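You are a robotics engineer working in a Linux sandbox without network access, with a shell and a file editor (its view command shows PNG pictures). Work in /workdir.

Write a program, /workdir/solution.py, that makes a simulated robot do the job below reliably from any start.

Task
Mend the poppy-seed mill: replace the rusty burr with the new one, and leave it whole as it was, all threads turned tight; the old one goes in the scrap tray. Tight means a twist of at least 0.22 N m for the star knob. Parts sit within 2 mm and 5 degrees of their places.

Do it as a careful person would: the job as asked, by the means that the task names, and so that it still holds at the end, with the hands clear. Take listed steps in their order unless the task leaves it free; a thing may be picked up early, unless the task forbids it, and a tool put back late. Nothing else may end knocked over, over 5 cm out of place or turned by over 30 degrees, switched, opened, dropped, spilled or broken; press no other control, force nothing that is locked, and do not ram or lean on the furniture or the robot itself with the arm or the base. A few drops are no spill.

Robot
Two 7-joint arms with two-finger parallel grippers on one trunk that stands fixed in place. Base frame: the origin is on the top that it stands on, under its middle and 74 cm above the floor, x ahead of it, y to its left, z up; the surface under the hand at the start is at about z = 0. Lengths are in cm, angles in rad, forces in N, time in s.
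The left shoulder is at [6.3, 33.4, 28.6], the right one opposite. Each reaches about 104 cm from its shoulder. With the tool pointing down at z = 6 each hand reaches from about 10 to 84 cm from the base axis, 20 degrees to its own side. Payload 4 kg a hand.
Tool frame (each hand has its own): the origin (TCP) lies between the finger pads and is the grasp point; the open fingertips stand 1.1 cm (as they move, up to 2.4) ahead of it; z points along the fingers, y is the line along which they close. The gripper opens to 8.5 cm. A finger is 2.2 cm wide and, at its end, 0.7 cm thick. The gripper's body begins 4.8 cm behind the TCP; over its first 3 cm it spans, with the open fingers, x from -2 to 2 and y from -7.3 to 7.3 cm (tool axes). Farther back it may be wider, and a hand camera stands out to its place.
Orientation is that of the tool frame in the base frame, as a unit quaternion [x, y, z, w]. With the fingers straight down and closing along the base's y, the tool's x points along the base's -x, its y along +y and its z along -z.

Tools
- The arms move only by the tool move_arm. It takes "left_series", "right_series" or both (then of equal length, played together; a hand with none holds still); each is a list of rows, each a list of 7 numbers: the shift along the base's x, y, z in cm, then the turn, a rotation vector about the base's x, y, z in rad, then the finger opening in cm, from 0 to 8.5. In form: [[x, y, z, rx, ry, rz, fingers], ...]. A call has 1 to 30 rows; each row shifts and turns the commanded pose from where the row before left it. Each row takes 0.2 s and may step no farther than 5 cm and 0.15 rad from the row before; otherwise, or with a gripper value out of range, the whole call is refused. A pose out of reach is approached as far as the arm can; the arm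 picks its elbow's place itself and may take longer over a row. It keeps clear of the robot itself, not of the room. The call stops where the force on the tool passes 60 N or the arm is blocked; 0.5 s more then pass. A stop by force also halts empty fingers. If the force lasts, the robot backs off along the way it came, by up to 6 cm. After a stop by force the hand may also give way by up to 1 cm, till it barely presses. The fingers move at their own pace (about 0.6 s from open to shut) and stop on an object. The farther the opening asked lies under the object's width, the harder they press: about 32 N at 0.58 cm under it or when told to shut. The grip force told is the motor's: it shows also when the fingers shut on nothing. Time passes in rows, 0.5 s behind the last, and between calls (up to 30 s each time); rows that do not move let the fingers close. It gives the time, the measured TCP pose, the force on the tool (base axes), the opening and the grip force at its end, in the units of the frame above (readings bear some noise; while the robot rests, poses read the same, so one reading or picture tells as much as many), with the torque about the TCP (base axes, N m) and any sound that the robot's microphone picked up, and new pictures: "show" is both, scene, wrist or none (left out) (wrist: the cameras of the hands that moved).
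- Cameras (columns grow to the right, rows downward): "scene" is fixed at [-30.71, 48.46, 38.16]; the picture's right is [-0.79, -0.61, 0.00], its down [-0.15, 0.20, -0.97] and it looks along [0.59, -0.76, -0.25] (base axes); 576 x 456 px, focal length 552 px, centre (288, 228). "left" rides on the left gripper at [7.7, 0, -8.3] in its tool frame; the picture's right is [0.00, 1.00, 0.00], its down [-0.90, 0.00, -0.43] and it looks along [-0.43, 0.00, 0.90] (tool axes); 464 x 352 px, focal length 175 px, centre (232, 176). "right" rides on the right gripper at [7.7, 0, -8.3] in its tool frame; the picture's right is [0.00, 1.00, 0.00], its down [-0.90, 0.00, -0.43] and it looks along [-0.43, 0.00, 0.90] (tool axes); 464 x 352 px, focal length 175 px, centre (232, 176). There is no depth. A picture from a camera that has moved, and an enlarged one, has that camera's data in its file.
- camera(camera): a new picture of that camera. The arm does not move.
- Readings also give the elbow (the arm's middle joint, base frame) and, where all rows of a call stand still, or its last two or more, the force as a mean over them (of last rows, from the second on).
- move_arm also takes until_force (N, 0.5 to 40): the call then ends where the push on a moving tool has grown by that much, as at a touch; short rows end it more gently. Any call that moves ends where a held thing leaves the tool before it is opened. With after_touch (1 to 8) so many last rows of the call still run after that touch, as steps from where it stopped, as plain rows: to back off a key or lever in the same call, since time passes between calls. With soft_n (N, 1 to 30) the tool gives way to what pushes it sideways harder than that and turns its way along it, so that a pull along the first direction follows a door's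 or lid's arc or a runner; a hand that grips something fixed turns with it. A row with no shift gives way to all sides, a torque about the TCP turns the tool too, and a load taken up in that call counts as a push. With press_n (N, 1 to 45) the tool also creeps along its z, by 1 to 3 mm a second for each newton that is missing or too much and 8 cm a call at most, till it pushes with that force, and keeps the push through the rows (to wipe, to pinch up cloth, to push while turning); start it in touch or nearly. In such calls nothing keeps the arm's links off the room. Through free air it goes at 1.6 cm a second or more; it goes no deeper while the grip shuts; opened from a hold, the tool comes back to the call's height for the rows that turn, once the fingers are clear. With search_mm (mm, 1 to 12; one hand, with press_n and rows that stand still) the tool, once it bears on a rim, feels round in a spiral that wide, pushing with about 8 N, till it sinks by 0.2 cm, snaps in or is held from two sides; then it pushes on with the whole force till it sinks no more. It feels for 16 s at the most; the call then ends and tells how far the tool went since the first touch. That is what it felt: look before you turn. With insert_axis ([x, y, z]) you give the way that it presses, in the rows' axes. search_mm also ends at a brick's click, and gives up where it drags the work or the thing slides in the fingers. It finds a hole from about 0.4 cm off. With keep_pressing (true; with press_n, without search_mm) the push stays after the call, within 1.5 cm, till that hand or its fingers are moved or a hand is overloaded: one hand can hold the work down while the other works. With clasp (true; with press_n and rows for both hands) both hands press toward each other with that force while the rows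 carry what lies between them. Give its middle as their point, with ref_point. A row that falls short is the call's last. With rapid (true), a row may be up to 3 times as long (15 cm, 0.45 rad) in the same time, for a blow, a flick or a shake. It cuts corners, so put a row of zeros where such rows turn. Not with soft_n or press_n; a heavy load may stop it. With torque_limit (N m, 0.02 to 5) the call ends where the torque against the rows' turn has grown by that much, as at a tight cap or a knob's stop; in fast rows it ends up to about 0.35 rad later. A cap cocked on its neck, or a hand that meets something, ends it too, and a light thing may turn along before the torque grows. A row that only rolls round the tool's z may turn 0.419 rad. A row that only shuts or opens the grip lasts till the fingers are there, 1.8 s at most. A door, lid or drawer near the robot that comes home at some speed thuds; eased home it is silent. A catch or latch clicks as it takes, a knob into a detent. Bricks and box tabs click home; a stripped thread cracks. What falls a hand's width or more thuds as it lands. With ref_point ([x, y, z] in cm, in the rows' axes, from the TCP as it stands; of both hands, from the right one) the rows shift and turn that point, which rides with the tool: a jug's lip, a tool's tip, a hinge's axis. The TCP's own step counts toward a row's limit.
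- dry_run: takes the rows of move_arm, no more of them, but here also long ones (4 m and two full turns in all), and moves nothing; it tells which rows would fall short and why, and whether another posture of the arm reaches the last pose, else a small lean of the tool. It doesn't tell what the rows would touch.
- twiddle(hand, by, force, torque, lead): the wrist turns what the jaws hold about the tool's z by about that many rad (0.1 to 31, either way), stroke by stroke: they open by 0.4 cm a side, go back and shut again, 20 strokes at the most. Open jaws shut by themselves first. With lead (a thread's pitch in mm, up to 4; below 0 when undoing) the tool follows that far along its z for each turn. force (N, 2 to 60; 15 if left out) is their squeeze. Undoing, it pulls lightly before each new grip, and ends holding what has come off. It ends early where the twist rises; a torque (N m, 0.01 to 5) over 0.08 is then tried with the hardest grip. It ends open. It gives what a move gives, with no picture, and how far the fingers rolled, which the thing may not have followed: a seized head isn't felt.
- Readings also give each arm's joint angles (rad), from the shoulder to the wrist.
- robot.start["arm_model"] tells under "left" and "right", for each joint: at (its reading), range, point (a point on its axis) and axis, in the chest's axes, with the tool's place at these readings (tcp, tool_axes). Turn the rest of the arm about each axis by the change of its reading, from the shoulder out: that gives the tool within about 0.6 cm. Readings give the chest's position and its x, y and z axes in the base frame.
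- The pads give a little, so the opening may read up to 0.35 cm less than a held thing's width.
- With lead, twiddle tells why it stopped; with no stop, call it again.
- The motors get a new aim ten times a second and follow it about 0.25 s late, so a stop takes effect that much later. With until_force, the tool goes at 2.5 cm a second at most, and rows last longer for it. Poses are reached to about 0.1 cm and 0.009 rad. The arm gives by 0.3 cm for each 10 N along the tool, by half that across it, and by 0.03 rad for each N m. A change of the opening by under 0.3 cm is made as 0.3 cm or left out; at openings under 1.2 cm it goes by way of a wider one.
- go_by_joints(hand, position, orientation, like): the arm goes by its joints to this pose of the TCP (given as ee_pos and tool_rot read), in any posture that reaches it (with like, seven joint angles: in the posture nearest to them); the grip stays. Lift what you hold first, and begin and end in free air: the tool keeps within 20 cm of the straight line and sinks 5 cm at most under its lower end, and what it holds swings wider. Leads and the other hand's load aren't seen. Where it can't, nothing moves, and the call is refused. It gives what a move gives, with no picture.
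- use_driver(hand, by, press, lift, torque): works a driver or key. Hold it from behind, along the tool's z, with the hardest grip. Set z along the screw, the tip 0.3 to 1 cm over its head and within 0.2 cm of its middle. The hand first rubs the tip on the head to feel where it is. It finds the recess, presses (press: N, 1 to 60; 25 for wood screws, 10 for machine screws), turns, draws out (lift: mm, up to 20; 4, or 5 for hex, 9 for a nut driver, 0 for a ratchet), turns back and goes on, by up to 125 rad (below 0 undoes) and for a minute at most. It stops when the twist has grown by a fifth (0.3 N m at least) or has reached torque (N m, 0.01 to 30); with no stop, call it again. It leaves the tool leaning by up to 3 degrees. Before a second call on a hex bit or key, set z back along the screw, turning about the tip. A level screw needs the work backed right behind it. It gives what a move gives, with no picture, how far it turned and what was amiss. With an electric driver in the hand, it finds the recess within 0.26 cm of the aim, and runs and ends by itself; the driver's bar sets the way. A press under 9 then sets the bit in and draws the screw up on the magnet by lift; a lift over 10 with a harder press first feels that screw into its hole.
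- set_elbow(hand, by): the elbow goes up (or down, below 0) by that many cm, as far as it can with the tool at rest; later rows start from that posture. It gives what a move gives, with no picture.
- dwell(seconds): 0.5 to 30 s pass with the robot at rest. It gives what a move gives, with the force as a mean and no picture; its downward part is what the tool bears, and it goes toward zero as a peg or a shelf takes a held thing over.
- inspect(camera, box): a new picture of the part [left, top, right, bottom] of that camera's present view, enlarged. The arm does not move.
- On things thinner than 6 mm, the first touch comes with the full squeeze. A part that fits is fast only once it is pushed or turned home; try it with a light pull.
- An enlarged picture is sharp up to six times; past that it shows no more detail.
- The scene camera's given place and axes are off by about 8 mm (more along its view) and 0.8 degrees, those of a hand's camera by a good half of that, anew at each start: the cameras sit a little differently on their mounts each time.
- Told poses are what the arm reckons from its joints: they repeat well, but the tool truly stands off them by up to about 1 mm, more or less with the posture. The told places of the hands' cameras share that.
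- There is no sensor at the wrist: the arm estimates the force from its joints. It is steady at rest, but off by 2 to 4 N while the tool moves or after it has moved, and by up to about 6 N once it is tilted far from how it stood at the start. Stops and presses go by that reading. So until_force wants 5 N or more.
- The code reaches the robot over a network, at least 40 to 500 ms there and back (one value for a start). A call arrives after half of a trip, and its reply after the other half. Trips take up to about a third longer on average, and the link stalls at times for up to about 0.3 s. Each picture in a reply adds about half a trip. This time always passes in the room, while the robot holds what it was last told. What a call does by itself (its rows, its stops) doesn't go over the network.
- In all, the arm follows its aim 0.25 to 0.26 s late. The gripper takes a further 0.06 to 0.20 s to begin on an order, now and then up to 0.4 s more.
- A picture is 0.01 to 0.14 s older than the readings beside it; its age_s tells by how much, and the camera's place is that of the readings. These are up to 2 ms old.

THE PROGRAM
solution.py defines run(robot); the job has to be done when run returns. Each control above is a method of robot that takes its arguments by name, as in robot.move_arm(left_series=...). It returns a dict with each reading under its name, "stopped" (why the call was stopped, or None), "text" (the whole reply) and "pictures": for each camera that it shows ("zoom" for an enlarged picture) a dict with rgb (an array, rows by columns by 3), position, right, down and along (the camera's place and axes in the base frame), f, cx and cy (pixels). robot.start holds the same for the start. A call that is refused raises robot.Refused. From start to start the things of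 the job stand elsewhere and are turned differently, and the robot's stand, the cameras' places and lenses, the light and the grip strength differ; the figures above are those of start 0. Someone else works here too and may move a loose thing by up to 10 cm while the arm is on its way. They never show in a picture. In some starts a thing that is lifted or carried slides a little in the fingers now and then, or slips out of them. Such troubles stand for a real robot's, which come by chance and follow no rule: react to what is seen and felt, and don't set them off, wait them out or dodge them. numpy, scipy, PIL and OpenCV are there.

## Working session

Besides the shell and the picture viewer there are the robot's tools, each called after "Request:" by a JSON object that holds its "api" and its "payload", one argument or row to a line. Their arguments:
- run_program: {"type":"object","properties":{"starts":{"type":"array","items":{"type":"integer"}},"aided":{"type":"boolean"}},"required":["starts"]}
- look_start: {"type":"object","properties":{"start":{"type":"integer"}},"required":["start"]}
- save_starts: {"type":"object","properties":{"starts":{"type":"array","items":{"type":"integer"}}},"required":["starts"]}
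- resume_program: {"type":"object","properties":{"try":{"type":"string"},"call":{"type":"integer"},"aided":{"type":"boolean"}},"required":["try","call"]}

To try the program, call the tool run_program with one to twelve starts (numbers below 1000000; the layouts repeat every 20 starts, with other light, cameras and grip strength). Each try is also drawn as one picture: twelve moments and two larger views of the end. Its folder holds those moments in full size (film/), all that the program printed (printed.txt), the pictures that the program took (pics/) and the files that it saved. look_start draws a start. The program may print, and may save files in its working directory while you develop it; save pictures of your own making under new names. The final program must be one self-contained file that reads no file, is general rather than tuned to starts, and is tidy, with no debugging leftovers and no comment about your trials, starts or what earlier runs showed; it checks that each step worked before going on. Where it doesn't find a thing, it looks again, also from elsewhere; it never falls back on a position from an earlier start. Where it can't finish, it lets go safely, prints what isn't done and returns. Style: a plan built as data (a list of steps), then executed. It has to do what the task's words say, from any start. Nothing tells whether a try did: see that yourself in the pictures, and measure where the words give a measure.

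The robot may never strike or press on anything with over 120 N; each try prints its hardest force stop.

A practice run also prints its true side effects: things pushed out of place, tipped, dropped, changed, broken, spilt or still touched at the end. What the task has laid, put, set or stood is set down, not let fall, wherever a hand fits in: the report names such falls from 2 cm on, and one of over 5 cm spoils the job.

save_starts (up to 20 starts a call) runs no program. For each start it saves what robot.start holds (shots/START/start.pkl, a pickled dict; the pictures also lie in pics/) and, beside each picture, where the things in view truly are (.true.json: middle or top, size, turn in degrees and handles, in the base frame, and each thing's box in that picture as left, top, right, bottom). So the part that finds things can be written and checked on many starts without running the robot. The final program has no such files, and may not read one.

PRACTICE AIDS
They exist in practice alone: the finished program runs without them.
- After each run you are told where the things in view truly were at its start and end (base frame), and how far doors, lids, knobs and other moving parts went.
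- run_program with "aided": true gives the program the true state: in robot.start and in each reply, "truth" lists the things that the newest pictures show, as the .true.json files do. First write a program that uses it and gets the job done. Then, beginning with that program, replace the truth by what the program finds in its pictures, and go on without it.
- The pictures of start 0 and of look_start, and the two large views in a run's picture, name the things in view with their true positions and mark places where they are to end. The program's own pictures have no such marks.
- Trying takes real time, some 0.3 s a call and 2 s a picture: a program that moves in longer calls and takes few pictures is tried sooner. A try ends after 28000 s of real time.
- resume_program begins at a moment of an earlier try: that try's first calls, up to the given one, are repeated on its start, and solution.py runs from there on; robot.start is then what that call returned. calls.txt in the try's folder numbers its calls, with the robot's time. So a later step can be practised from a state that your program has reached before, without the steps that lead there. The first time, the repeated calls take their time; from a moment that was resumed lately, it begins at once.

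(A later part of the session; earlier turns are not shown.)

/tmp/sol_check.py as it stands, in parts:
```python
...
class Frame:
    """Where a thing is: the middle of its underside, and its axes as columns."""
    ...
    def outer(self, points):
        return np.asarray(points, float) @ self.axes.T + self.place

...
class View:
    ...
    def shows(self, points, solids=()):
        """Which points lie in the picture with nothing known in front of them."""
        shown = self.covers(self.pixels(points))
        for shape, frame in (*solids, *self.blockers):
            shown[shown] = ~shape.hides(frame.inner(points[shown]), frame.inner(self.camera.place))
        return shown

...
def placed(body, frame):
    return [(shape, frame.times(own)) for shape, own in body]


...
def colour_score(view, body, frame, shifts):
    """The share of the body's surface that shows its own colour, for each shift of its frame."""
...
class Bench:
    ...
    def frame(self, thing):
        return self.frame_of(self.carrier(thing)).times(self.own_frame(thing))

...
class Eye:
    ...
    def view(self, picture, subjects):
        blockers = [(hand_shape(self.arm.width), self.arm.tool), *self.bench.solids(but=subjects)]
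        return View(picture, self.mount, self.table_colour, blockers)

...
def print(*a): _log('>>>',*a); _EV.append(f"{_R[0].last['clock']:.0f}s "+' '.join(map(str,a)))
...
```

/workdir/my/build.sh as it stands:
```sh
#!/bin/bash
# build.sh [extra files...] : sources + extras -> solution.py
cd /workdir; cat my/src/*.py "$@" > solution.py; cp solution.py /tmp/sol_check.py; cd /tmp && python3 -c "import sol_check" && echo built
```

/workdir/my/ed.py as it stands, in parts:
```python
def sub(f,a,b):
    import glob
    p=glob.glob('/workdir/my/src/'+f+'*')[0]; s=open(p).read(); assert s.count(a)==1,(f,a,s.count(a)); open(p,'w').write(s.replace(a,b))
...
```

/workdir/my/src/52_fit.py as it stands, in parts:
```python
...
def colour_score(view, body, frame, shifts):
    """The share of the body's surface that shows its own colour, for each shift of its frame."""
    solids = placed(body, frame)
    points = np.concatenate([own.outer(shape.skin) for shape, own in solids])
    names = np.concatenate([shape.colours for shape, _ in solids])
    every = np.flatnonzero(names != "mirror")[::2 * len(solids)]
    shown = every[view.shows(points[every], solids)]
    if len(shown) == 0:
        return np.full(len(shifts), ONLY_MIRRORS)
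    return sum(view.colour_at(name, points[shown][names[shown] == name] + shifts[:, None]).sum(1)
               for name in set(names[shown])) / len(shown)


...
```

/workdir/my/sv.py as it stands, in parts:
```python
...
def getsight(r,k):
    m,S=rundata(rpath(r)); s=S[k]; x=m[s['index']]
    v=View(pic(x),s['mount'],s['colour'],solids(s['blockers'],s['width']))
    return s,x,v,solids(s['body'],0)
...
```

```bash
cd /workdir; grep -n -i "new burr" runs/023_start704/log.txt | cut -c1-170 | head -70
```

```text
1:===== find the mill, the scrap tray and the new burr
21:    S10 p12 new burr loose g1 merit 0.27 at [56.87, -13.43, 0.1] tilt 0.1 err [27.97, 6.77, 0.1] teeth -0.9 0.2s
22:    S11 p12 new burr loose g1 merit 0.28 at [56.88, -13.42, 0.1] tilt 0.3 err [27.98, 6.78, 0.1] teeth -0.9 0.2s
23:    NEAR new burr [55.5, -12.0] -> 0.17 [56.9, -13.4, 0.1] tilt 0
24:    S12 p13 new burr loose g1 merit 0.27 at [26.44, 18.39, 0.06] tilt 0.0 err [-2.46, 38.59, 0.06] teeth -3.4 0.3s
25:    S13 p13 new burr loose g1 merit 0.28 at [26.44, 18.37, 0.12] tilt 0.1 err [-2.46, 38.57, 0.12] teeth -3.7 0.3s
26:    NEAR new burr [27.0, 18.5] -> 0.28 [26.4, 18.4, 0.1] tilt 0
27:    S14 p14 new burr loose g1 merit 0.29 at [77.9, 13.13, 0.04] tilt 0.1 err [49.0, 33.33, 0.04] teeth 7.5 0.2s
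28:    S15 p14 new burr loose g1 merit 0.32 at [78.09, 13.23, 0.13] tilt 0.1 err [49.19, 33.43, 0.13] teeth -2.7 0.2s
29:    NEAR new burr [76.5, 11.5] -> 0.16 [78.1, 13.2, 0.1] tilt 0
30:    S16 p15 new burr loose g1 merit 0.29 at [21.94, 16.88, -0.07] tilt 0.0 err [-6.96, 37.08, -0.07] teeth -6.8 0.3s
31:    S17 p15 new burr loose g1 merit 0.29 at [21.93, 16.89, -0.11] tilt 0.1 err [-6.97, 37.09, -0.11] teeth -6.6 0.2s
32:    NEAR new burr [21.5, 17.0] -> 0.29 [21.9, 16.9, -0.1] tilt 0
33:    S18 p17 new burr loose g1 merit 0.75 at [29.14, -19.88, 0.8] tilt 0.4 err [0.24, 0.32, 0.8] teeth -2.0 0.3s
34:    S19 p17 new burr loose g1 merit 0.76 at [29.12, -19.87, 0.94] tilt 0.6 err [0.22, 0.33, 0.94] teeth -2.1 0.2s
35:    NEAR new burr [29.5, -19.0] -> 0.76 [29.1, -19.9, 0.9] tilt 1
65:    S28 p30 new burr loose g1 merit 0.87 at [28.81, -20.23, 0.0] tilt 0.0 err [-0.09, -0.03, 0.0] teeth -0.5 0.3s
68:    S29 p31 new burr loose g1 merit 0.85 at [28.79, -20.21, 0.01] tilt 0.0 err [-0.11, -0.01, 0.01] teeth 0.4 0.3s
87:    S30 p33 new burr loose g1 merit 0.51 at [36.53, -19.89, 0.0] tilt 0.0 TRUE [36.2, -19.9, 1.4] tilt 180 yaw 155.0 0.3s
88:    S31 p33 new burr loose g1 merit 0.51 at [36.53, -19.89, 0.0] tilt 0.0 TRUE [36.2, -19.9, 1.4] tilt 180 yaw 155.0 0.2s
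89:    S32 p33 new burr loose g49 merit 0.69 at [36.15, -19.82, 2.79] tilt 175.6 TRUE [36.2, -19.9, 1.4] tilt 180 yaw 155.0 1.6s
90:    NEAR new burr [35.5, -20.0] -> 0.59 [36.2, -19.8, 2.8] tilt 176
91:    S33 p34 new burr loose g1 merit 0.00 at [35.94, -0.11, 1.7] tilt 0.0 TRUE [36.2, -19.9, 1.4] tilt 180 yaw 155.0 0.1s
92:    S34 p34 new burr loose g1 merit 0.00 at [35.94, -0.11, 1.7] tilt 0.0 TRUE [36.2, -19.9, 1.4] tilt 180 yaw 155.0 0.1s
93:    S35 p34 new burr loose g49 merit 0.81 at [35.23, -1.09, 4.52] tilt 90.6 TRUE [36.2, -19.9, 1.4] tilt 180 yaw 155.0 1.1s
94:    NEAR new burr [37.5, 0.5] -> 0.07 [35.2, -1.1, 4.5] tilt 91
95:    S36 p35 new burr loose g1 merit 0.00 at [33.83, 7.33, 0.0] tilt 0.0 TRUE [36.2, -19.9, 1.4] tilt 180 yaw 155.0 0.1s
96:    S37 p35 new burr loose g1 merit 0.00 at [33.63, 7.13, 0.0] tilt 0.0 TRUE [36.2, -19.9, 1.4] tilt 180 yaw 155.0 0.1s
97:    S38 p35 new burr loose g49 merit 0.68 at [33.42, 6.73, 2.9] tilt 93.6 TRUE [36.2, -19.9, 1.4] tilt 180 yaw 155.0 1.0s
98:    NEAR new burr [34.5, 8.0] -> 0.06 [33.4, 6.7, 2.9] tilt 94
99:    S39 p36 new burr loose g1 merit 0.38 at [-2.28, 8.2, 0.0] tilt 0.0 TRUE [36.2, -19.9, 1.4] tilt 180 yaw 155.0 0.3s
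100:    S40 p36 new burr loose g1 merit 0.38 at [-2.25, 8.18, -0.0] tilt 0.0 TRUE [36.2, -19.9, 1.4] tilt 180 yaw 155.0 0.2s
101:    S41 p36 new burr loose g49 merit 0.62 at [-2.53, 9.47, 2.77] tilt 130.7 TRUE [36.2, -19.9, 1.4] tilt 180 yaw 155.0 1.5s
102:    NEAR new burr [-1.5, 8.0] -> 0.29 [-2.5, 9.5, 2.8] tilt 131
103:>>>   found new burr [36.0, -20.0, 3.0] tilt 176
166:    S42 p37 new burr loose g1 merit 0.72 at [36.09, -19.89, 2.82] tilt 177.9 TRUE [36.2, -19.9, 1.4] tilt 180 yaw 155.0 0.3s
169:    S43 p38 new burr loose g1 merit 0.79 at [36.13, -19.92, 2.84] tilt 179.2 TRUE [36.2, -19.9, 1.4] tilt 180 yaw 155.0 0.3s
176:    S44 p39 new burr hand g1 merit 0.85 at [42.62, 8.17, 9.81] tilt 94.1 TRUE [42.0, 7.0, 9.7] tilt 95 yaw 153.0 0.3s
185:    S45 p41 new burr loose g1 merit 0.47 at [40.3, 4.48, 0.0] tilt 0.0 TRUE [40.4, 4.5, 1.4] tilt 180 yaw -177.0 0.3s
186:    S46 p41 new burr loose g1 merit 0.52 at [40.33, 4.3, 0.0] tilt 0.0 TRUE [40.4, 4.5, 1.4] tilt 180 yaw -177.0 0.2s
187:    S47 p41 new burr loose g49 merit 0.68 at [40.45, 4.53, 2.79] tilt 178.2 TRUE [40.4, 4.5, 1.4] tilt 180 yaw -177.0 1.4s
188:    NEAR new burr [41.0, 5.0] -> 0.58 [40.4, 4.5, 2.8] tilt 178
189:    S48 p42 new burr loose g1 merit 0.32 at [29.13, 11.97, 0.4] tilt 0.0 TRUE [40.4, 4.5, 1.4] tilt 180 yaw -177.0 0.4s
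190:    S49 p42 new burr loose g1 merit 0.30 at [29.17, 11.98, 0.4] tilt 0.0 TRUE [40.4, 4.5, 1.4] tilt 180 yaw -177.0 0.3s
191:    S50 p42 new burr loose g49 merit 0.42 at [29.4, 8.95, 3.11] tilt 86.8 TRUE [40.4, 4.5, 1.4] tilt 180 yaw -177.0 1.6s
192:    NEAR new burr [30.5, 11.0] -> 0.36 [29.4, 9.0, 3.1] tilt 87
193:    S51 p43 new burr loose g1 merit 0.25 at [27.01, 17.19, 0.4] tilt 0.0 TRUE [40.4, 4.5, 1.4] tilt 180 yaw -177.0 0.4s
194:    S52 p43 new burr loose g1 merit 0.24 at [27.02, 17.19, 0.4] tilt 0.0 TRUE [40.4, 4.5, 1.4] tilt 180 yaw -177.0 0.3s
195:    S53 p43 new burr loose g49 merit 0.34 at [28.7, 16.83, 3.2] tilt 132.9 TRUE [40.4, 4.5, 1.4] tilt 180 yaw -177.0 1.8s
196:    NEAR new burr [28.0, 18.0] -> 0.29 [28.7, 16.8, 3.2] tilt 133
197:    S54 p44 new burr loose g1 merit 0.30 at [23.76, 10.15, 0.4] tilt 0.0 TRUE [40.4, 4.5, 1.4] tilt 180 yaw -177.0 0.3s
198:    S55 p44 new burr loose g1 merit 0.32 at [23.77, 10.13, 0.4] tilt 0.0 TRUE [40.4, 4.5, 1.4] tilt 180 yaw -177.0 0.3s
199:    S56 p44 new burr loose g49 merit 0.41 at [26.64, 8.12, 3.16] tilt 88.8 TRUE [40.4, 4.5, 1.4] tilt 180 yaw -177.0 1.8s
200:    NEAR new burr [24.5, 9.5] -> 0.35 [26.6, 8.1, 3.2] tilt 89
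201:>>>   found new burr [40.0, 5.0, 3.0] tilt 178
202:>>> T: the new burr doesn't stand on the table
265:    S57 p45 new burr loose g1 merit 0.69 at [40.45, 4.51, 2.78] tilt 178.0 TRUE [40.4, 4.5, 1.4] tilt 180 yaw -177.0 0.3s
268:    S58 p46 new burr loose g1 merit 0.71 at [40.49, 4.52, 2.76] tilt 177.4 TRUE [40.4, 4.5, 1.4] tilt 180 yaw -177.0 0.3s
274:    S59 p47 new burr hand g1 merit 0.80 at [43.26, 6.47, 9.8] tilt 96.4 TRUE [42.1, 7.1, 9.7] tilt 95 yaw -118.0 0.3s
283:    S60 p49 new burr loose g1 merit 0.50 at [39.16, 8.72, 0.0] tilt 0.0 TRUE [39.4, 8.7, 1.4] tilt 180 yaw -93.0 0.3s
284:    S61 p49 new burr loose g1 merit 0.50 at [39.16, 8.72, 0.0] tilt 0.0 TRUE [39.4, 8.7, 1.4] tilt 180 yaw -93.0 0.2s
285:    S62 p49 new burr loose g49 merit 0.72 at [39.49, 8.7, 2.79] tilt 178.2 TRUE [39.4, 8.7, 1.4] tilt 180 yaw -93.0 1.5s
286:    NEAR new burr [40.0, 8.5] -> 0.61 [39.5, 8.7, 2.8] tilt 178
287:    S63 p50 new burr loose g1 merit 0.13 at [19.05, -19.46, 0.0] tilt 0.0 TRUE [39.4, 8.7, 1.4] tilt 180 yaw -93.0 0.3s
288:    S64 p50 new burr loose g1 merit 0.18 at [18.99, -19.12, 0.0] tilt 0.0 TRUE [39.4, 8.7, 1.4] tilt 180 yaw -93.0 0.4s
289:    S65 p50 new burr loose g49 merit 0.58 at [21.23, -16.2, 2.84] tilt 91.9 TRUE [39.4, 8.7, 1.4] tilt 180 yaw -93.0 1.1s
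290:    NEAR new burr [20.5, -18.0] -> 0.06 [19.0, -19.1, 0.0] tilt 0
291:    S66 p51 new burr loose g1 merit 0.30 at [29.38, 12.25, 0.4] tilt 0.0 TRUE [39.4, 8.7, 1.4] tilt 180 yaw -93.0 0.4s
292:    S67 p51 new burr loose g1 merit 0.32 at [29.16, 12.17, 0.4] tilt 0.0 TRUE [39.4, 8.7, 1.4] tilt 180 yaw -93.0 0.3s
293:    S68 p51 new burr loose g49 merit 0.35 at [29.56, 9.16, 3.19] tilt 89.6 TRUE [39.4, 8.7, 1.4] tilt 180 yaw -93.0 1.6s
```

```bash
cd /workdir; for s in 704 706 710 712 715; do echo == $s; grep -n -B0 "doesn't show where it should" runs/023_start$s/log.txt | head -4; done; n=$(grep -n "doesn't show where it should" runs/023_start706/log.txt | head -1 | cut -d: -f1); sed -n "$((n-45)),$((n+3))p" runs/023_start706/log.txt | grep -v route | cut -c1-170
```

```text
== 704
574:>>> T: the new burr doesn't show where it should
--
694:>>> T: the new burr doesn't show where it should
--
== 706
218:>>> T: the new burr doesn't show where it should
--
315:>>> T: the new burr doesn't show where it should
--
== 710
450:>>> T: the new burr doesn't show where it should
--
539:>>> T: the new burr doesn't show where it should
--
== 712
88:setup trouble the new burr doesn't show where it should
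--
497:>>> T: the new burr doesn't show where it should
--
== 715
228:>>> T: the new burr doesn't show where it should
--
328:>>> T: the new burr doesn't show where it should
--
  #75 192.5 move l  -> [31.52, 17.74, 10.58] h-79 l-28 F[-1.3, 0.2, 1.3] Tz-0.06 w7.73/0 q[0.5, 0.6, -0.4, 1.9, 0.5, 1.1, 0.1]  {'head pan, tilt': [0.403, 1.114]}
    S64 p47 new burr loose g1 merit 0.22 at [31.28, 18.72, 2.77] tilt 133.5 TRUE [31.5, 17.8, 1.9] tilt 134 yaw 59.0 0.2s
    S65 p49 new burr loose g1 merit 0.31 at [31.2, 18.04, 0.0] tilt 0.0 TRUE [31.5, 17.8, 1.9] tilt 134 yaw 59.0 0.3s
    S66 p49 new burr loose g1 merit 0.31 at [31.21, 18.02, 0.0] tilt 0.0 TRUE [31.5, 17.8, 1.9] tilt 134 yaw 59.0 0.3s
    S67 p49 new burr loose g49 merit 0.37 at [31.48, 17.99, 2.8] tilt 176.4 TRUE [31.5, 17.8, 1.9] tilt 134 yaw 59.0 1.4s
    NEAR new burr [32.0, 19.0] -> 0.32 [31.5, 18.0, 2.8] tilt 176
    NEAR new burr [22.0, 17.0] -> 0.00
    S68 p51 new burr loose g1 merit 0.33 at [21.95, 24.69, 0.4] tilt 0.0 TRUE [31.5, 17.8, 1.9] tilt 134 yaw 59.0 0.3s
    S69 p51 new burr loose g1 merit 0.34 at [21.95, 24.69, 0.4] tilt 0.0 TRUE [31.5, 17.8, 1.9] tilt 134 yaw 59.0 0.3s
    S70 p51 new burr loose g49 merit 0.35 at [22.75, 22.97, 3.24] tilt 178.8 TRUE [31.5, 17.8, 1.9] tilt 134 yaw 59.0 1.6s
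    NEAR new burr [23.0, 24.5] -> 0.34 [22.0, 24.7, 0.4] tilt 0
    S71 p52 new burr loose g1 merit 0.26 at [19.15, 18.57, 0.4] tilt 0.0 TRUE [31.5, 17.8, 1.9] tilt 134 yaw 59.0 0.4s
    S72 p52 new burr loose g1 merit 0.27 at [18.94, 18.42, 0.4] tilt 0.0 TRUE [31.5, 17.8, 1.9] tilt 134 yaw 59.0 0.3s
    S73 p52 new burr loose g49 merit 0.37 at [16.89, 19.39, 3.26] tilt 133.5 TRUE [31.5, 17.8, 1.9] tilt 134 yaw 59.0 1.7s
    NEAR new burr [17.0, 18.0] -> 0.28 [16.9, 19.4, 3.3] tilt 134
>>> T: the new burr doesn't show where it should
  #82 206.2 move l  -> [31.36, 23.04, 27.58] h-90 l20 F[-1.1, -2.2, -0.7] Tz0.07 w8.52/0 q[0.1, -0.1, 0.1, 2.1, -0.4, 1.1, 1.8]  {'head pan, tilt': [0.403, 1.114]}
```

```bash
cd /workdir; for s in 704 706 710 712 715; do echo == $s; grep -v route runs/023_start$s/log.txt | grep -E "new burr (loose|hand) g1 .* tilt 1[23][0-9]\.[0-9] TRUE.*tilt 13" | cut -c1-130 | head -12; done
```

```text
== 704
    S102 p69 new burr loose g1 merit 0.71 at [39.27, 11.3, 2.85] tilt 133.3 TRUE [39.5, 10.3, 1.9] tilt 134 yaw -145.0 0.3s
    S103 p70 new burr loose g1 merit 0.23 at [39.31, 11.44, 2.69] tilt 134.8 TRUE [39.5, 10.3, 1.9] tilt 134 yaw -145.0 0.2s
    S134 p85 new burr loose g1 merit 0.68 at [39.26, 11.31, 2.85] tilt 133.2 TRUE [39.5, 10.3, 1.9] tilt 134 yaw -145.0 0.2s
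    S135 p86 new burr loose g1 merit 0.23 at [39.19, 11.41, 2.71] tilt 134.9 TRUE [39.5, 10.3, 1.9] tilt 134 yaw -145.0 0.2s
    S157 p97 new burr loose g1 merit 0.70 at [39.29, 11.29, 2.85] tilt 133.2 TRUE [39.5, 10.3, 1.9] tilt 134 yaw -145.0 0.3s
    S158 p98 new burr loose g1 merit 0.23 at [39.2, 11.42, 2.69] tilt 134.7 TRUE [39.5, 10.3, 1.9] tilt 134 yaw -145.0 0.2s
    S180 p109 new burr loose g1 merit 0.71 at [39.26, 11.28, 2.85] tilt 133.3 TRUE [39.5, 10.3, 1.9] tilt 134 yaw -145.0 0.3s
    S181 p110 new burr loose g1 merit 0.23 at [39.2, 11.42, 2.71] tilt 134.9 TRUE [39.5, 10.3, 1.9] tilt 134 yaw -145.0 0.2s
    S212 p125 new burr loose g1 merit 0.68 at [39.28, 11.33, 2.84] tilt 133.2 TRUE [39.5, 10.3, 1.9] tilt 134 yaw -145.0 0.3s
    S213 p126 new burr loose g1 merit 0.23 at [39.2, 11.43, 2.68] tilt 134.9 TRUE [39.5, 10.3, 1.9] tilt 134 yaw -145.0 0.3s
    S235 p137 new burr loose g1 merit 0.69 at [39.29, 11.3, 2.85] tilt 133.3 TRUE [39.5, 10.3, 1.9] tilt 134 yaw -145.0 0.3s
    S236 p138 new burr loose g1 merit 0.22 at [39.22, 11.41, 2.7] tilt 134.9 TRUE [39.5, 10.3, 1.9] tilt 134 yaw -145.0 0.2s
== 706
    S64 p47 new burr loose g1 merit 0.22 at [31.28, 18.72, 2.77] tilt 133.5 TRUE [31.5, 17.8, 1.9] tilt 134 yaw 59.0 0.2s
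    S86 p58 new burr loose g1 merit 0.22 at [31.28, 18.75, 2.81] tilt 133.5 TRUE [31.5, 17.8, 1.9] tilt 134 yaw 59.0 0.2s
    S108 p69 new burr loose g1 merit 0.22 at [31.28, 18.73, 2.76] tilt 133.2 TRUE [31.5, 17.8, 1.9] tilt 134 yaw 59.0 0.2s
    S130 p80 new burr loose g1 merit 0.22 at [31.28, 18.67, 2.78] tilt 133.4 TRUE [31.5, 17.8, 1.9] tilt 134 yaw 59.0 0.2s
    S152 p91 new burr loose g1 merit 0.22 at [31.27, 18.7, 2.77] tilt 133.4 TRUE [31.5, 17.8, 1.9] tilt 134 yaw 59.0 0.2s
    S186 p107 new burr loose g1 merit 0.22 at [31.28, 18.73, 2.8] tilt 133.6 TRUE [31.5, 17.8, 1.9] tilt 134 yaw 59.0 0.2s
    S208 p118 new burr loose g1 merit 0.22 at [31.26, 18.73, 2.77] tilt 133.4 TRUE [31.5, 17.8, 1.9] tilt 134 yaw 59.0 0.2s
    S230 p129 new burr loose g1 merit 0.22 at [31.27, 18.71, 2.79] tilt 133.4 TRUE [31.5, 17.8, 1.9] tilt 134 yaw 59.0 0.2s
    S252 p140 new burr loose g1 merit 0.23 at [31.28, 18.72, 2.78] tilt 133.3 TRUE [31.5, 17.8, 1.9] tilt 134 yaw 59.0 0.2s
    S277 p151 new burr loose g1 merit 0.22 at [31.27, 18.71, 2.78] tilt 133.4 TRUE [31.5, 17.8, 1.9] tilt 134 yaw 59.0 0.2s
== 710
    S122 p73 new burr loose g1 merit 0.21 at [39.16, 24.95, 2.81] tilt 135.1 TRUE [39.9, 24.5, 1.9] tilt 134 yaw -43.0 0.2s
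    S147 p84 new burr loose g1 merit 0.46 at [39.14, 24.94, 2.83] tilt 135.5 TRUE [39.9, 24.5, 1.9] tilt 134 yaw -43.0 0.2s
    S160 p90 new burr loose g1 merit 0.26 at [39.26, 25.26, 2.84] tilt 136.0 TRUE [39.9, 24.5, 1.9] tilt 134 yaw -43.0 0.3s
    S185 p101 new burr loose g1 merit 0.47 at [39.15, 24.91, 2.82] tilt 135.5 TRUE [39.9, 24.5, 1.9] tilt 134 yaw -43.0 0.2s
    S198 p107 new burr loose g1 merit 0.25 at [39.08, 24.99, 2.76] tilt 134.1 TRUE [39.9, 24.5, 1.9] tilt 134 yaw -43.0 0.3s
    S223 p118 new burr loose g1 merit 0.22 at [39.14, 24.94, 2.79] tilt 133.5 TRUE [39.9, 24.5, 1.9] tilt 134 yaw -43.0 0.2s
    S248 p129 new burr loose g1 merit 0.45 at [39.15, 24.95, 2.81] tilt 135.5 TRUE [39.9, 24.5, 1.9] tilt 134 yaw -43.0 0.2s
    S261 p135 new burr loose g1 merit 0.27 at [39.36, 25.27, 2.94] tilt 137.9 TRUE [39.9, 24.5, 1.9] tilt 134 yaw -43.0 0.2s
    S286 p146 new burr loose g1 merit 0.46 at [39.15, 24.95, 2.79] tilt 135.5 TRUE [39.9, 24.5, 1.9] tilt 134 yaw -43.0 0.2s
    S299 p152 new burr loose g1 merit 0.28 at [39.17, 25.1, 2.92] tilt 138.0 TRUE [39.9, 24.5, 1.9] tilt 134 yaw -43.0 0.2s
    S324 p163 new burr loose g1 merit 0.49 at [39.17, 24.93, 2.86] tilt 135.8 TRUE [39.9, 24.5, 1.9] tilt 134 yaw -43.0 0.2s
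    S337 p169 new burr loose g1 merit 0.25 at [39.14, 24.98, 2.77] tilt 135.5 TRUE [39.9, 24.5, 1.9] tilt 134 yaw -43.0 0.3s
== 712
    S70 p50 new burr loose g1 merit 0.70 at [24.15, -7.25, 2.78] tilt 132.5 TRUE [24.6, -8.1, 1.9] tilt 134 yaw 84.0 0.3s
    S71 p51 new burr loose g1 merit 0.79 at [24.16, -7.26, 2.8] tilt 132.7 TRUE [24.6, -8.1, 1.9] tilt 134 yaw 84.0 0.3s
    S93 p66 new burr loose g1 merit 0.73 at [31.24, 6.36, 2.77] tilt 132.8 TRUE [31.4, 5.4, 1.9] tilt 134 yaw 84.0 0.4s
    S106 p72 new burr loose g1 merit 0.54 at [31.21, 6.36, 2.85] tilt 133.4 TRUE [31.4, 5.4, 1.9] tilt 134 yaw 84.0 0.3s
    S125 p78 new burr loose g1 merit 0.29 at [31.18, 6.4, 2.8] tilt 133.8 TRUE [31.4, 5.4, 1.9] tilt 134 yaw 84.0 0.3s
    S150 p89 new burr loose g1 merit 0.53 at [31.23, 6.33, 2.88] tilt 133.7 TRUE [31.4, 5.4, 1.9] tilt 134 yaw 84.0 0.3s
    S169 p95 new burr loose g1 merit 0.28 at [31.17, 6.4, 2.8] tilt 134.1 TRUE [31.4, 5.4, 1.9] tilt 134 yaw 84.0 0.3s
    S194 p106 new burr loose g1 merit 0.52 at [31.24, 6.32, 2.94] tilt 134.2 TRUE [31.4, 5.4, 1.9] tilt 134 yaw 84.0 0.3s
    S213 p112 new burr loose g1 merit 0.28 at [31.15, 6.4, 2.82] tilt 134.0 TRUE [31.4, 5.4, 1.9] tilt 134 yaw 84.0 0.3s
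    S238 p123 new burr loose g1 merit 0.54 at [31.24, 6.35, 2.88] tilt 133.8 TRUE [31.4, 5.4, 1.9] tilt 134 yaw 84.0 0.3s
    S257 p129 new burr loose g1 merit 0.28 at [31.19, 6.39, 2.79] tilt 134.2 TRUE [31.4, 5.4, 1.9] tilt 134 yaw 84.0 0.3s
    S282 p140 new burr loose g1 merit 0.54 at [31.24, 6.35, 2.88] tilt 133.9 TRUE [31.4, 5.4, 1.9] tilt 134 yaw 84.0 0.2s
== 715
    S70 p48 new burr loose g1 merit 0.23 at [35.04, 1.67, 2.76] tilt 133.2 TRUE [35.2, 0.7, 1.9] tilt 134 yaw 78.0 0.2s
    S101 p59 new burr loose g1 merit 0.22 at [35.04, 1.67, 2.81] tilt 133.4 TRUE [35.2, 0.7, 1.9] tilt 134 yaw 78.0 0.2s
    S126 p70 new burr loose g1 merit 0.22 at [35.03, 1.67, 2.79] tilt 133.5 TRUE [35.2, 0.7, 1.9] tilt 134 yaw 78.0 0.2s
    S151 p81 new burr loose g1 merit 0.22 at [35.05, 1.68, 2.8] tilt 133.4 TRUE [35.2, 0.7, 1.9] tilt 134 yaw 78.0 0.2s
    S176 p92 new burr loose g1 merit 0.23 at [35.04, 1.69, 2.78] tilt 133.3 TRUE [35.2, 0.7, 1.9] tilt 134 yaw 78.0 0.2s
    S201 p103 new burr loose g1 merit 0.22 at [35.04, 1.68, 2.78] tilt 133.3 TRUE [35.2, 0.7, 1.9] tilt 134 yaw 78.0 0.2s
    S226 p114 new burr loose g1 merit 0.22 at [35.04, 1.7, 2.79] tilt 133.4 TRUE [35.2, 0.7, 1.9] tilt 134 yaw 78.0 0.2s
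    S251 p125 new burr loose g1 merit 0.23 at [35.03, 1.7, 2.76] tilt 133.3 TRUE [35.2, 0.7, 1.9] tilt 134 yaw 78.0 0.2s
    S276 p136 new burr loose g1 merit 0.22 at [35.04, 1.68, 2.78] tilt 133.6 TRUE [35.2, 0.7, 1.9] tilt 134 yaw 78.0 0.2s
    S301 p147 new burr loose g1 merit 0.23 at [35.03, 1.68, 2.76] tilt 133.2 TRUE [35.2, 0.7, 1.9] tilt 134 yaw 78.0 0.2s
```

```bash
cd /workdir; python3 my/sv.py my/a.png 3 023_704:102 023_704:103 023_706:64 023_710:122 023_712:125 023_715:70; cat my/sv.py; cat my/t_re.py | head -40
```

```text
"""sight viewer/replayer: python3 my/sv.py out.png cols run:k ..."""
import sys,glob,pickle,os,functools
sys.path.insert(0,'/workdir/my'); from data import load,pic
_src=''.join(open(f).read() for f in sorted(glob.glob('/workdir/my/src/*.py')))
_fn='/tmp/all_%d.py'%os.getpid(); open(_fn,'w').write(_src); exec(compile(_src,_fn,'exec'))
from PIL import Image
TH={t.name:t for t in(MILL,TRAY,KNOB,COLLAR,HOPPER,OLD_BURR,NEW_BURR)}
@functools.cache
def rundata(r): return load(r),pickle.load(open(r+'/sights.pkl','rb'))
def rpath(r): return r if '/' in r else sorted(glob.glob(f'/workdir/runs/*_start{r}' if '_' not in r else f"/workdir/runs/{r.split('_')[0]}_start{r.split('_')[1]}"))[-1]
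def solids(l,width): return [(hand_shape(width) if n=='hand' else TH[n].shape,Frame(p,a)) for n,p,a in l]
def getsight(r,k):
    m,S=rundata(rpath(r)); s=S[k]; x=m[s['index']]
    v=View(pic(x),s['mount'],s['colour'],solids(s['blockers'],s['width']))
    return s,x,v,solids(s['body'],0)
def draw(view,so,col=(0,255,0),img=None,k=1):
    if img is None: img=np.clip(view.smooth,0,255).astype(np.uint8).copy()
    p=view.contour(so)[0]
    for u in view.pixels(p): cv2.circle(img,tuple(np.round(u*16).astype(int).tolist()),14,col,-1,cv2.LINE_AA,4)
    return img
def grid(imgs,out,cols=4):
    h=max(i.shape[0] for i in imgs); w=max(i.shape[1] for i in imgs); rows=(len(imgs)+cols-1)//cols
    W=np.zeros((rows*h,cols*w,3),np.uint8)
    for k,i in enumerate(imgs): W[k//cols*h:k//cols*h+i.shape[0],k%cols*w:k%cols*w+i.shape[1]]=i
    Image.fromarray(W).save(out)
def label(img,t): cv2.putText(img,t,(4,16),0,0.5,(255,255,0),1,cv2.LINE_AA); return img
if __name__=='__main__':
    ims=[]
    for a in sys.argv[3:]:
        r,k=a.split(':'); s,x,v,body=getsight(r,int(k))
        ims.append(label(draw(v,placed(body,Frame(*s['frame']))),f"{a} {s['thing']} {s['merit']:.2f} {np.round(s['frame'][0],1)}"))
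    grid(ims,sys.argv[1],int(sys.argv[2]))
"""replay of the first mill fits and of the calibrations with the present sources"""
import sys; sys.path.insert(0,'/workdir/my')
from sv import *
for d in sys.argv[1:]:
    m,S=rundata(d); out=[]
    for k,s in enumerate(S[:8]):
        if s['thing']=='mill' and len(s['guesses'])>1 and s['err'] is not None and np.hypot(*s['err'][:2])<2:
            s,x,v,body=getsight(d,k)
            f,q=recognise(v,body,[Frame(*g) for g in s['guesses']],s['shifts'],s['leeway'])
            out.append('%.2f/%.0f'%(q,np.degrees(wrap(f.heading-np.radians(s['truth']['yaw']),np.pi/2))))
    ks=[k for k,s in enumerate(S) if s['cal']][0]; cal=[k for k in range(ks-4,ks) if S[k]['thing']=='mill']
    G=[getsight(d,k) for k in cal]; y=np.radians(G[0][0]['truth']['yaw'])
    fr=[Frame(*g[0]['frame']) for g in G]; fr=[refine(g[2],g[3],f.moved(0,wrap(y-f.heading,np.pi/2)*UP),G[0][0]['leeway'])[0] for g,f in zip(G,fr)]
    mount,q=calibrate([g[2] for g in G],G[0][3],fr); old=S[ks]['mount']; cam=m[S[ks]['index']]['cam']
    E=[]
    for k,s in enumerate(S):
        if s['cal'] and m[s['index']]['cam']==cam and s['err'] is not None and s['merit']>.7 and k%2 and s['thing'] not in('scrap tray','hopper') and len(s['guesses'])<9:
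            s,x,v,body=getsight(d,k); v.remount(mount); f0=Frame(*s['frame']); f,_=refine(v,body,f0,s['leeway'],spread=.15)
            E.append((*s['err'],*(s['err']+f.place-f0.place)))
    E=np.array(E); r=lambda e:'%.3f %.3f'%(np.sqrt((e[:,:2]**2).sum(1).mean()),np.sqrt((e[:,2]**2).mean()))
    print(d[-3:],out,'q %.2f'%q,'old',r(E[:,:3]),'new',r(E[:,3:]),flush=True)
```

View /workdir/my/a.png

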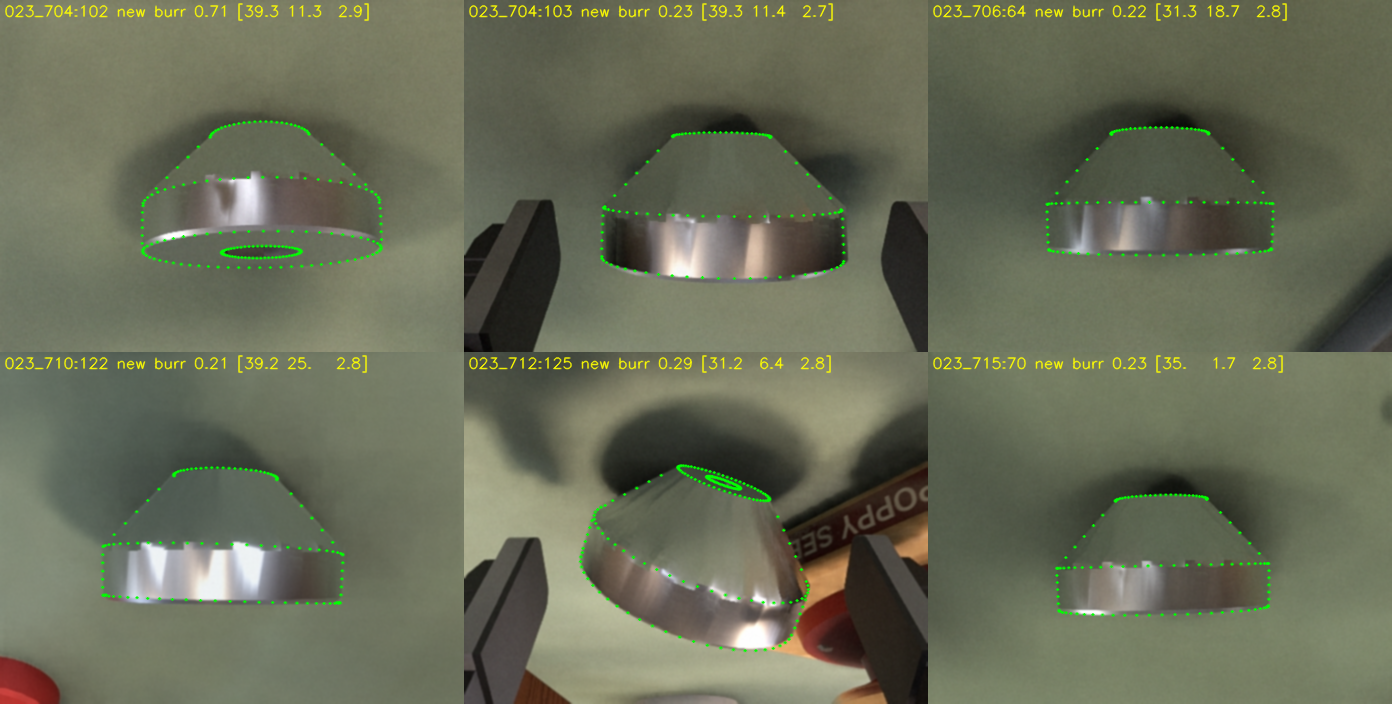

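```bash
cd /workdir; cat > my/t_cnt.py <<'E'
import sys; sys.path.insert(0,'/workdir/my')
from sv import *
def cnt(view,body,frame):
    solids=placed(body,frame)
    points=np.concatenate([own.outer(shape.skin) for shape,own in solids]); names=np.concatenate([shape.colours for shape,_ in solids])
    every=np.flatnonzero(names!="mirror")[::2*len(solids)]
    return int(view.shows(points[every],solids).sum())
for a in "023_704:102 023_704:103 023_706:64 023_710:122 023_710:147 023_710:160 023_712:125 023_712:106 023_715:70 023_704:28 023_704:29 023_704:18 023_704:42 023_704:44 023_704:32".split():
    r,k=a.split(':'); s,x,v,body=getsight(r,int(k)); f=Frame(*s['frame'])
    print(a,round(s['merit'],2),cnt(v,body,f),colour_score(v,body,f,np.zeros((1,3))).round(2))
E
python3 my/t_cnt.py
```

```text
023_704:102 0.71 11 [0.56]
023_704:103 0.23 3 [0.]
023_706:64 0.22 4 [0.]
023_710:122 0.21 3 [0.]
023_710:147 0.46 4 [0.25]
023_710:160 0.26 23 [0.19]
023_712:125 0.29 22 [0.04]
023_712:106 0.54 4 [0.24]
023_715:70 0.23 4 [0.]
023_704:28 0.87 31 [0.75]
023_704:29 0.85 31 [0.77]
023_704:18 0.75 30 [0.84]
023_704:42 0.72 17 [1.]
023_704:44 0.85 14 [0.66]
023_704:32 0.69 23 [0.91]
```

```bash
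cd /workdir; cat my/ed.py; python3 - <<'E'
import sys; sys.path.insert(0,'my')
from ed import *
sub('52','''    every = np.flatnonzero(names != "mirror")[::2 * len(solids)]
''','''    mirrors = ["mirror"] if frame.tilt < np.pi / 2 else ["mirror", "grey"]  # turned down, it mirrors the table
    every = np.flatnonzero(~np.isin(names, mirrors))[::2 * len(solids)]
''')
E
python3 my/t_cnt.py; cat my/t_top.py
```

```text
def sub(f,a,b):
    import glob
    p=glob.glob('/workdir/my/src/'+f+'*')[0]; s=open(p).read(); assert s.count(a)==1,(f,a,s.count(a)); open(p,'w').write(s.replace(a,b))
def between(f,a,b,new):
    import glob
    p=glob.glob('/workdir/my/src/'+f+'*')[0]; s=open(p).read(); assert s.count(a)==1,(f,a,s.count(a)); i=s.index(a); j=s.index(b,i+len(a)) if b else len(s)
    open(p,'w').write(s[:i]+new+s[j:])
023_704:102 0.71 11 [0.68]
023_704:103 0.23 3 [0.25]
023_706:64 0.22 4 [0.25]
023_710:122 0.21 3 [0.25]
023_710:147 0.46 4 [1.]
023_710:160 0.26 23 [0.25]
023_712:125 0.29 22 [0.25]
023_712:106 0.54 4 [0.98]
023_715:70 0.23 4 [0.25]
023_704:28 0.87 31 [0.75]
023_704:29 0.85 31 [0.77]
023_704:18 0.75 30 [0.84]
023_704:42 0.72 17 [1.]
023_704:44 0.85 14 [0.59]
023_704:32 0.69 23 [1.]
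"""offline test of toppled sightings: t_top.py thing runs..."""
import sys; sys.path.insert(0,'/workdir/my')
from sv import *
import sv
want_=sys.argv[1]; ims=[]; rng=np.random.default_rng(0); res=[]; neg=[]
class B:
    def body(s,t): return [(t.shape,ORIGIN)]
    def whereabouts(s,t): return None
for r in sys.argv[2:]:
    m,S=rundata(r); seen=set()
    for k,s in enumerate(S):
        t=s['truth']
        if rng.random()<float(os.environ.get("SKIP",0)) or want_ not in s["thing"] or s['carrier']!='loose' or s['index'] in seen or not t or t.get('tilt',0)<15: continue
        seen.add(s['index']); s,x,v,body=getsight(r,k); th=TH[s['thing']]; c=np.array(t['centre'],float)
        guess=np.mean([Frame(*g).outer(th.shape.middle*UP) for g in s['guesses']],0)
        positive=np.hypot(*(guess-c)[:2])<(5 if th is HOPPER else 2.5)
        if not positive and (len(neg)>=25 or rng.random()<0.6): continue
        if positive and len(res)>=int(os.environ.get('N',24)): continue
        e=Eye.__new__(Eye); e.bench=B(); e.calibrated=True
        reach=0.8+0.4*th.patch[2]; floor=0.0
        g=e.sight(v,th,toppled(th,guess*(1,1,0),floor),level_shifts(reach,reach/12),LYING)
        so=standing_out(v,body,g.frame)
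        if positive:
            err=g.frame.outer(th.shape.middle)-c
            res.append(g.merit); print(r[-3:],k,f"merit {g.merit:.2f} so {so:.2f} tilt {np.degrees(g.frame.tilt):.0f}/{t['tilt']} err {np.round(err,1)}")
            ims.append(cv2.resize(label(draw(v,placed(body,g.frame)),f"{r[-3:]}:{k} {g.merit:.2f} t{np.degrees(g.frame.tilt):.0f}/{t['tilt']}"),None,fx=.66,fy=.66,interpolation=cv2.INTER_AREA))
        else: neg.append(g.merit*so)
print('neg',np.round(sorted(neg)[::-1][:10],2))
grid(ims,'/workdir/my/a.png',6)
```

```bash
cd /workdir; sed -e "s/^PLAN\[1:\]=.*/PLAN[1:]=[Step('nb',_torture,(NEW_BURR,)),PLAN[-1]]/" -e "s/_NT=2/_NT=3/" my/exp_tor.py > my/exp_tor2.py; my/build.sh my/dev2.py my/exp_tor2.py
```

```text
built
```

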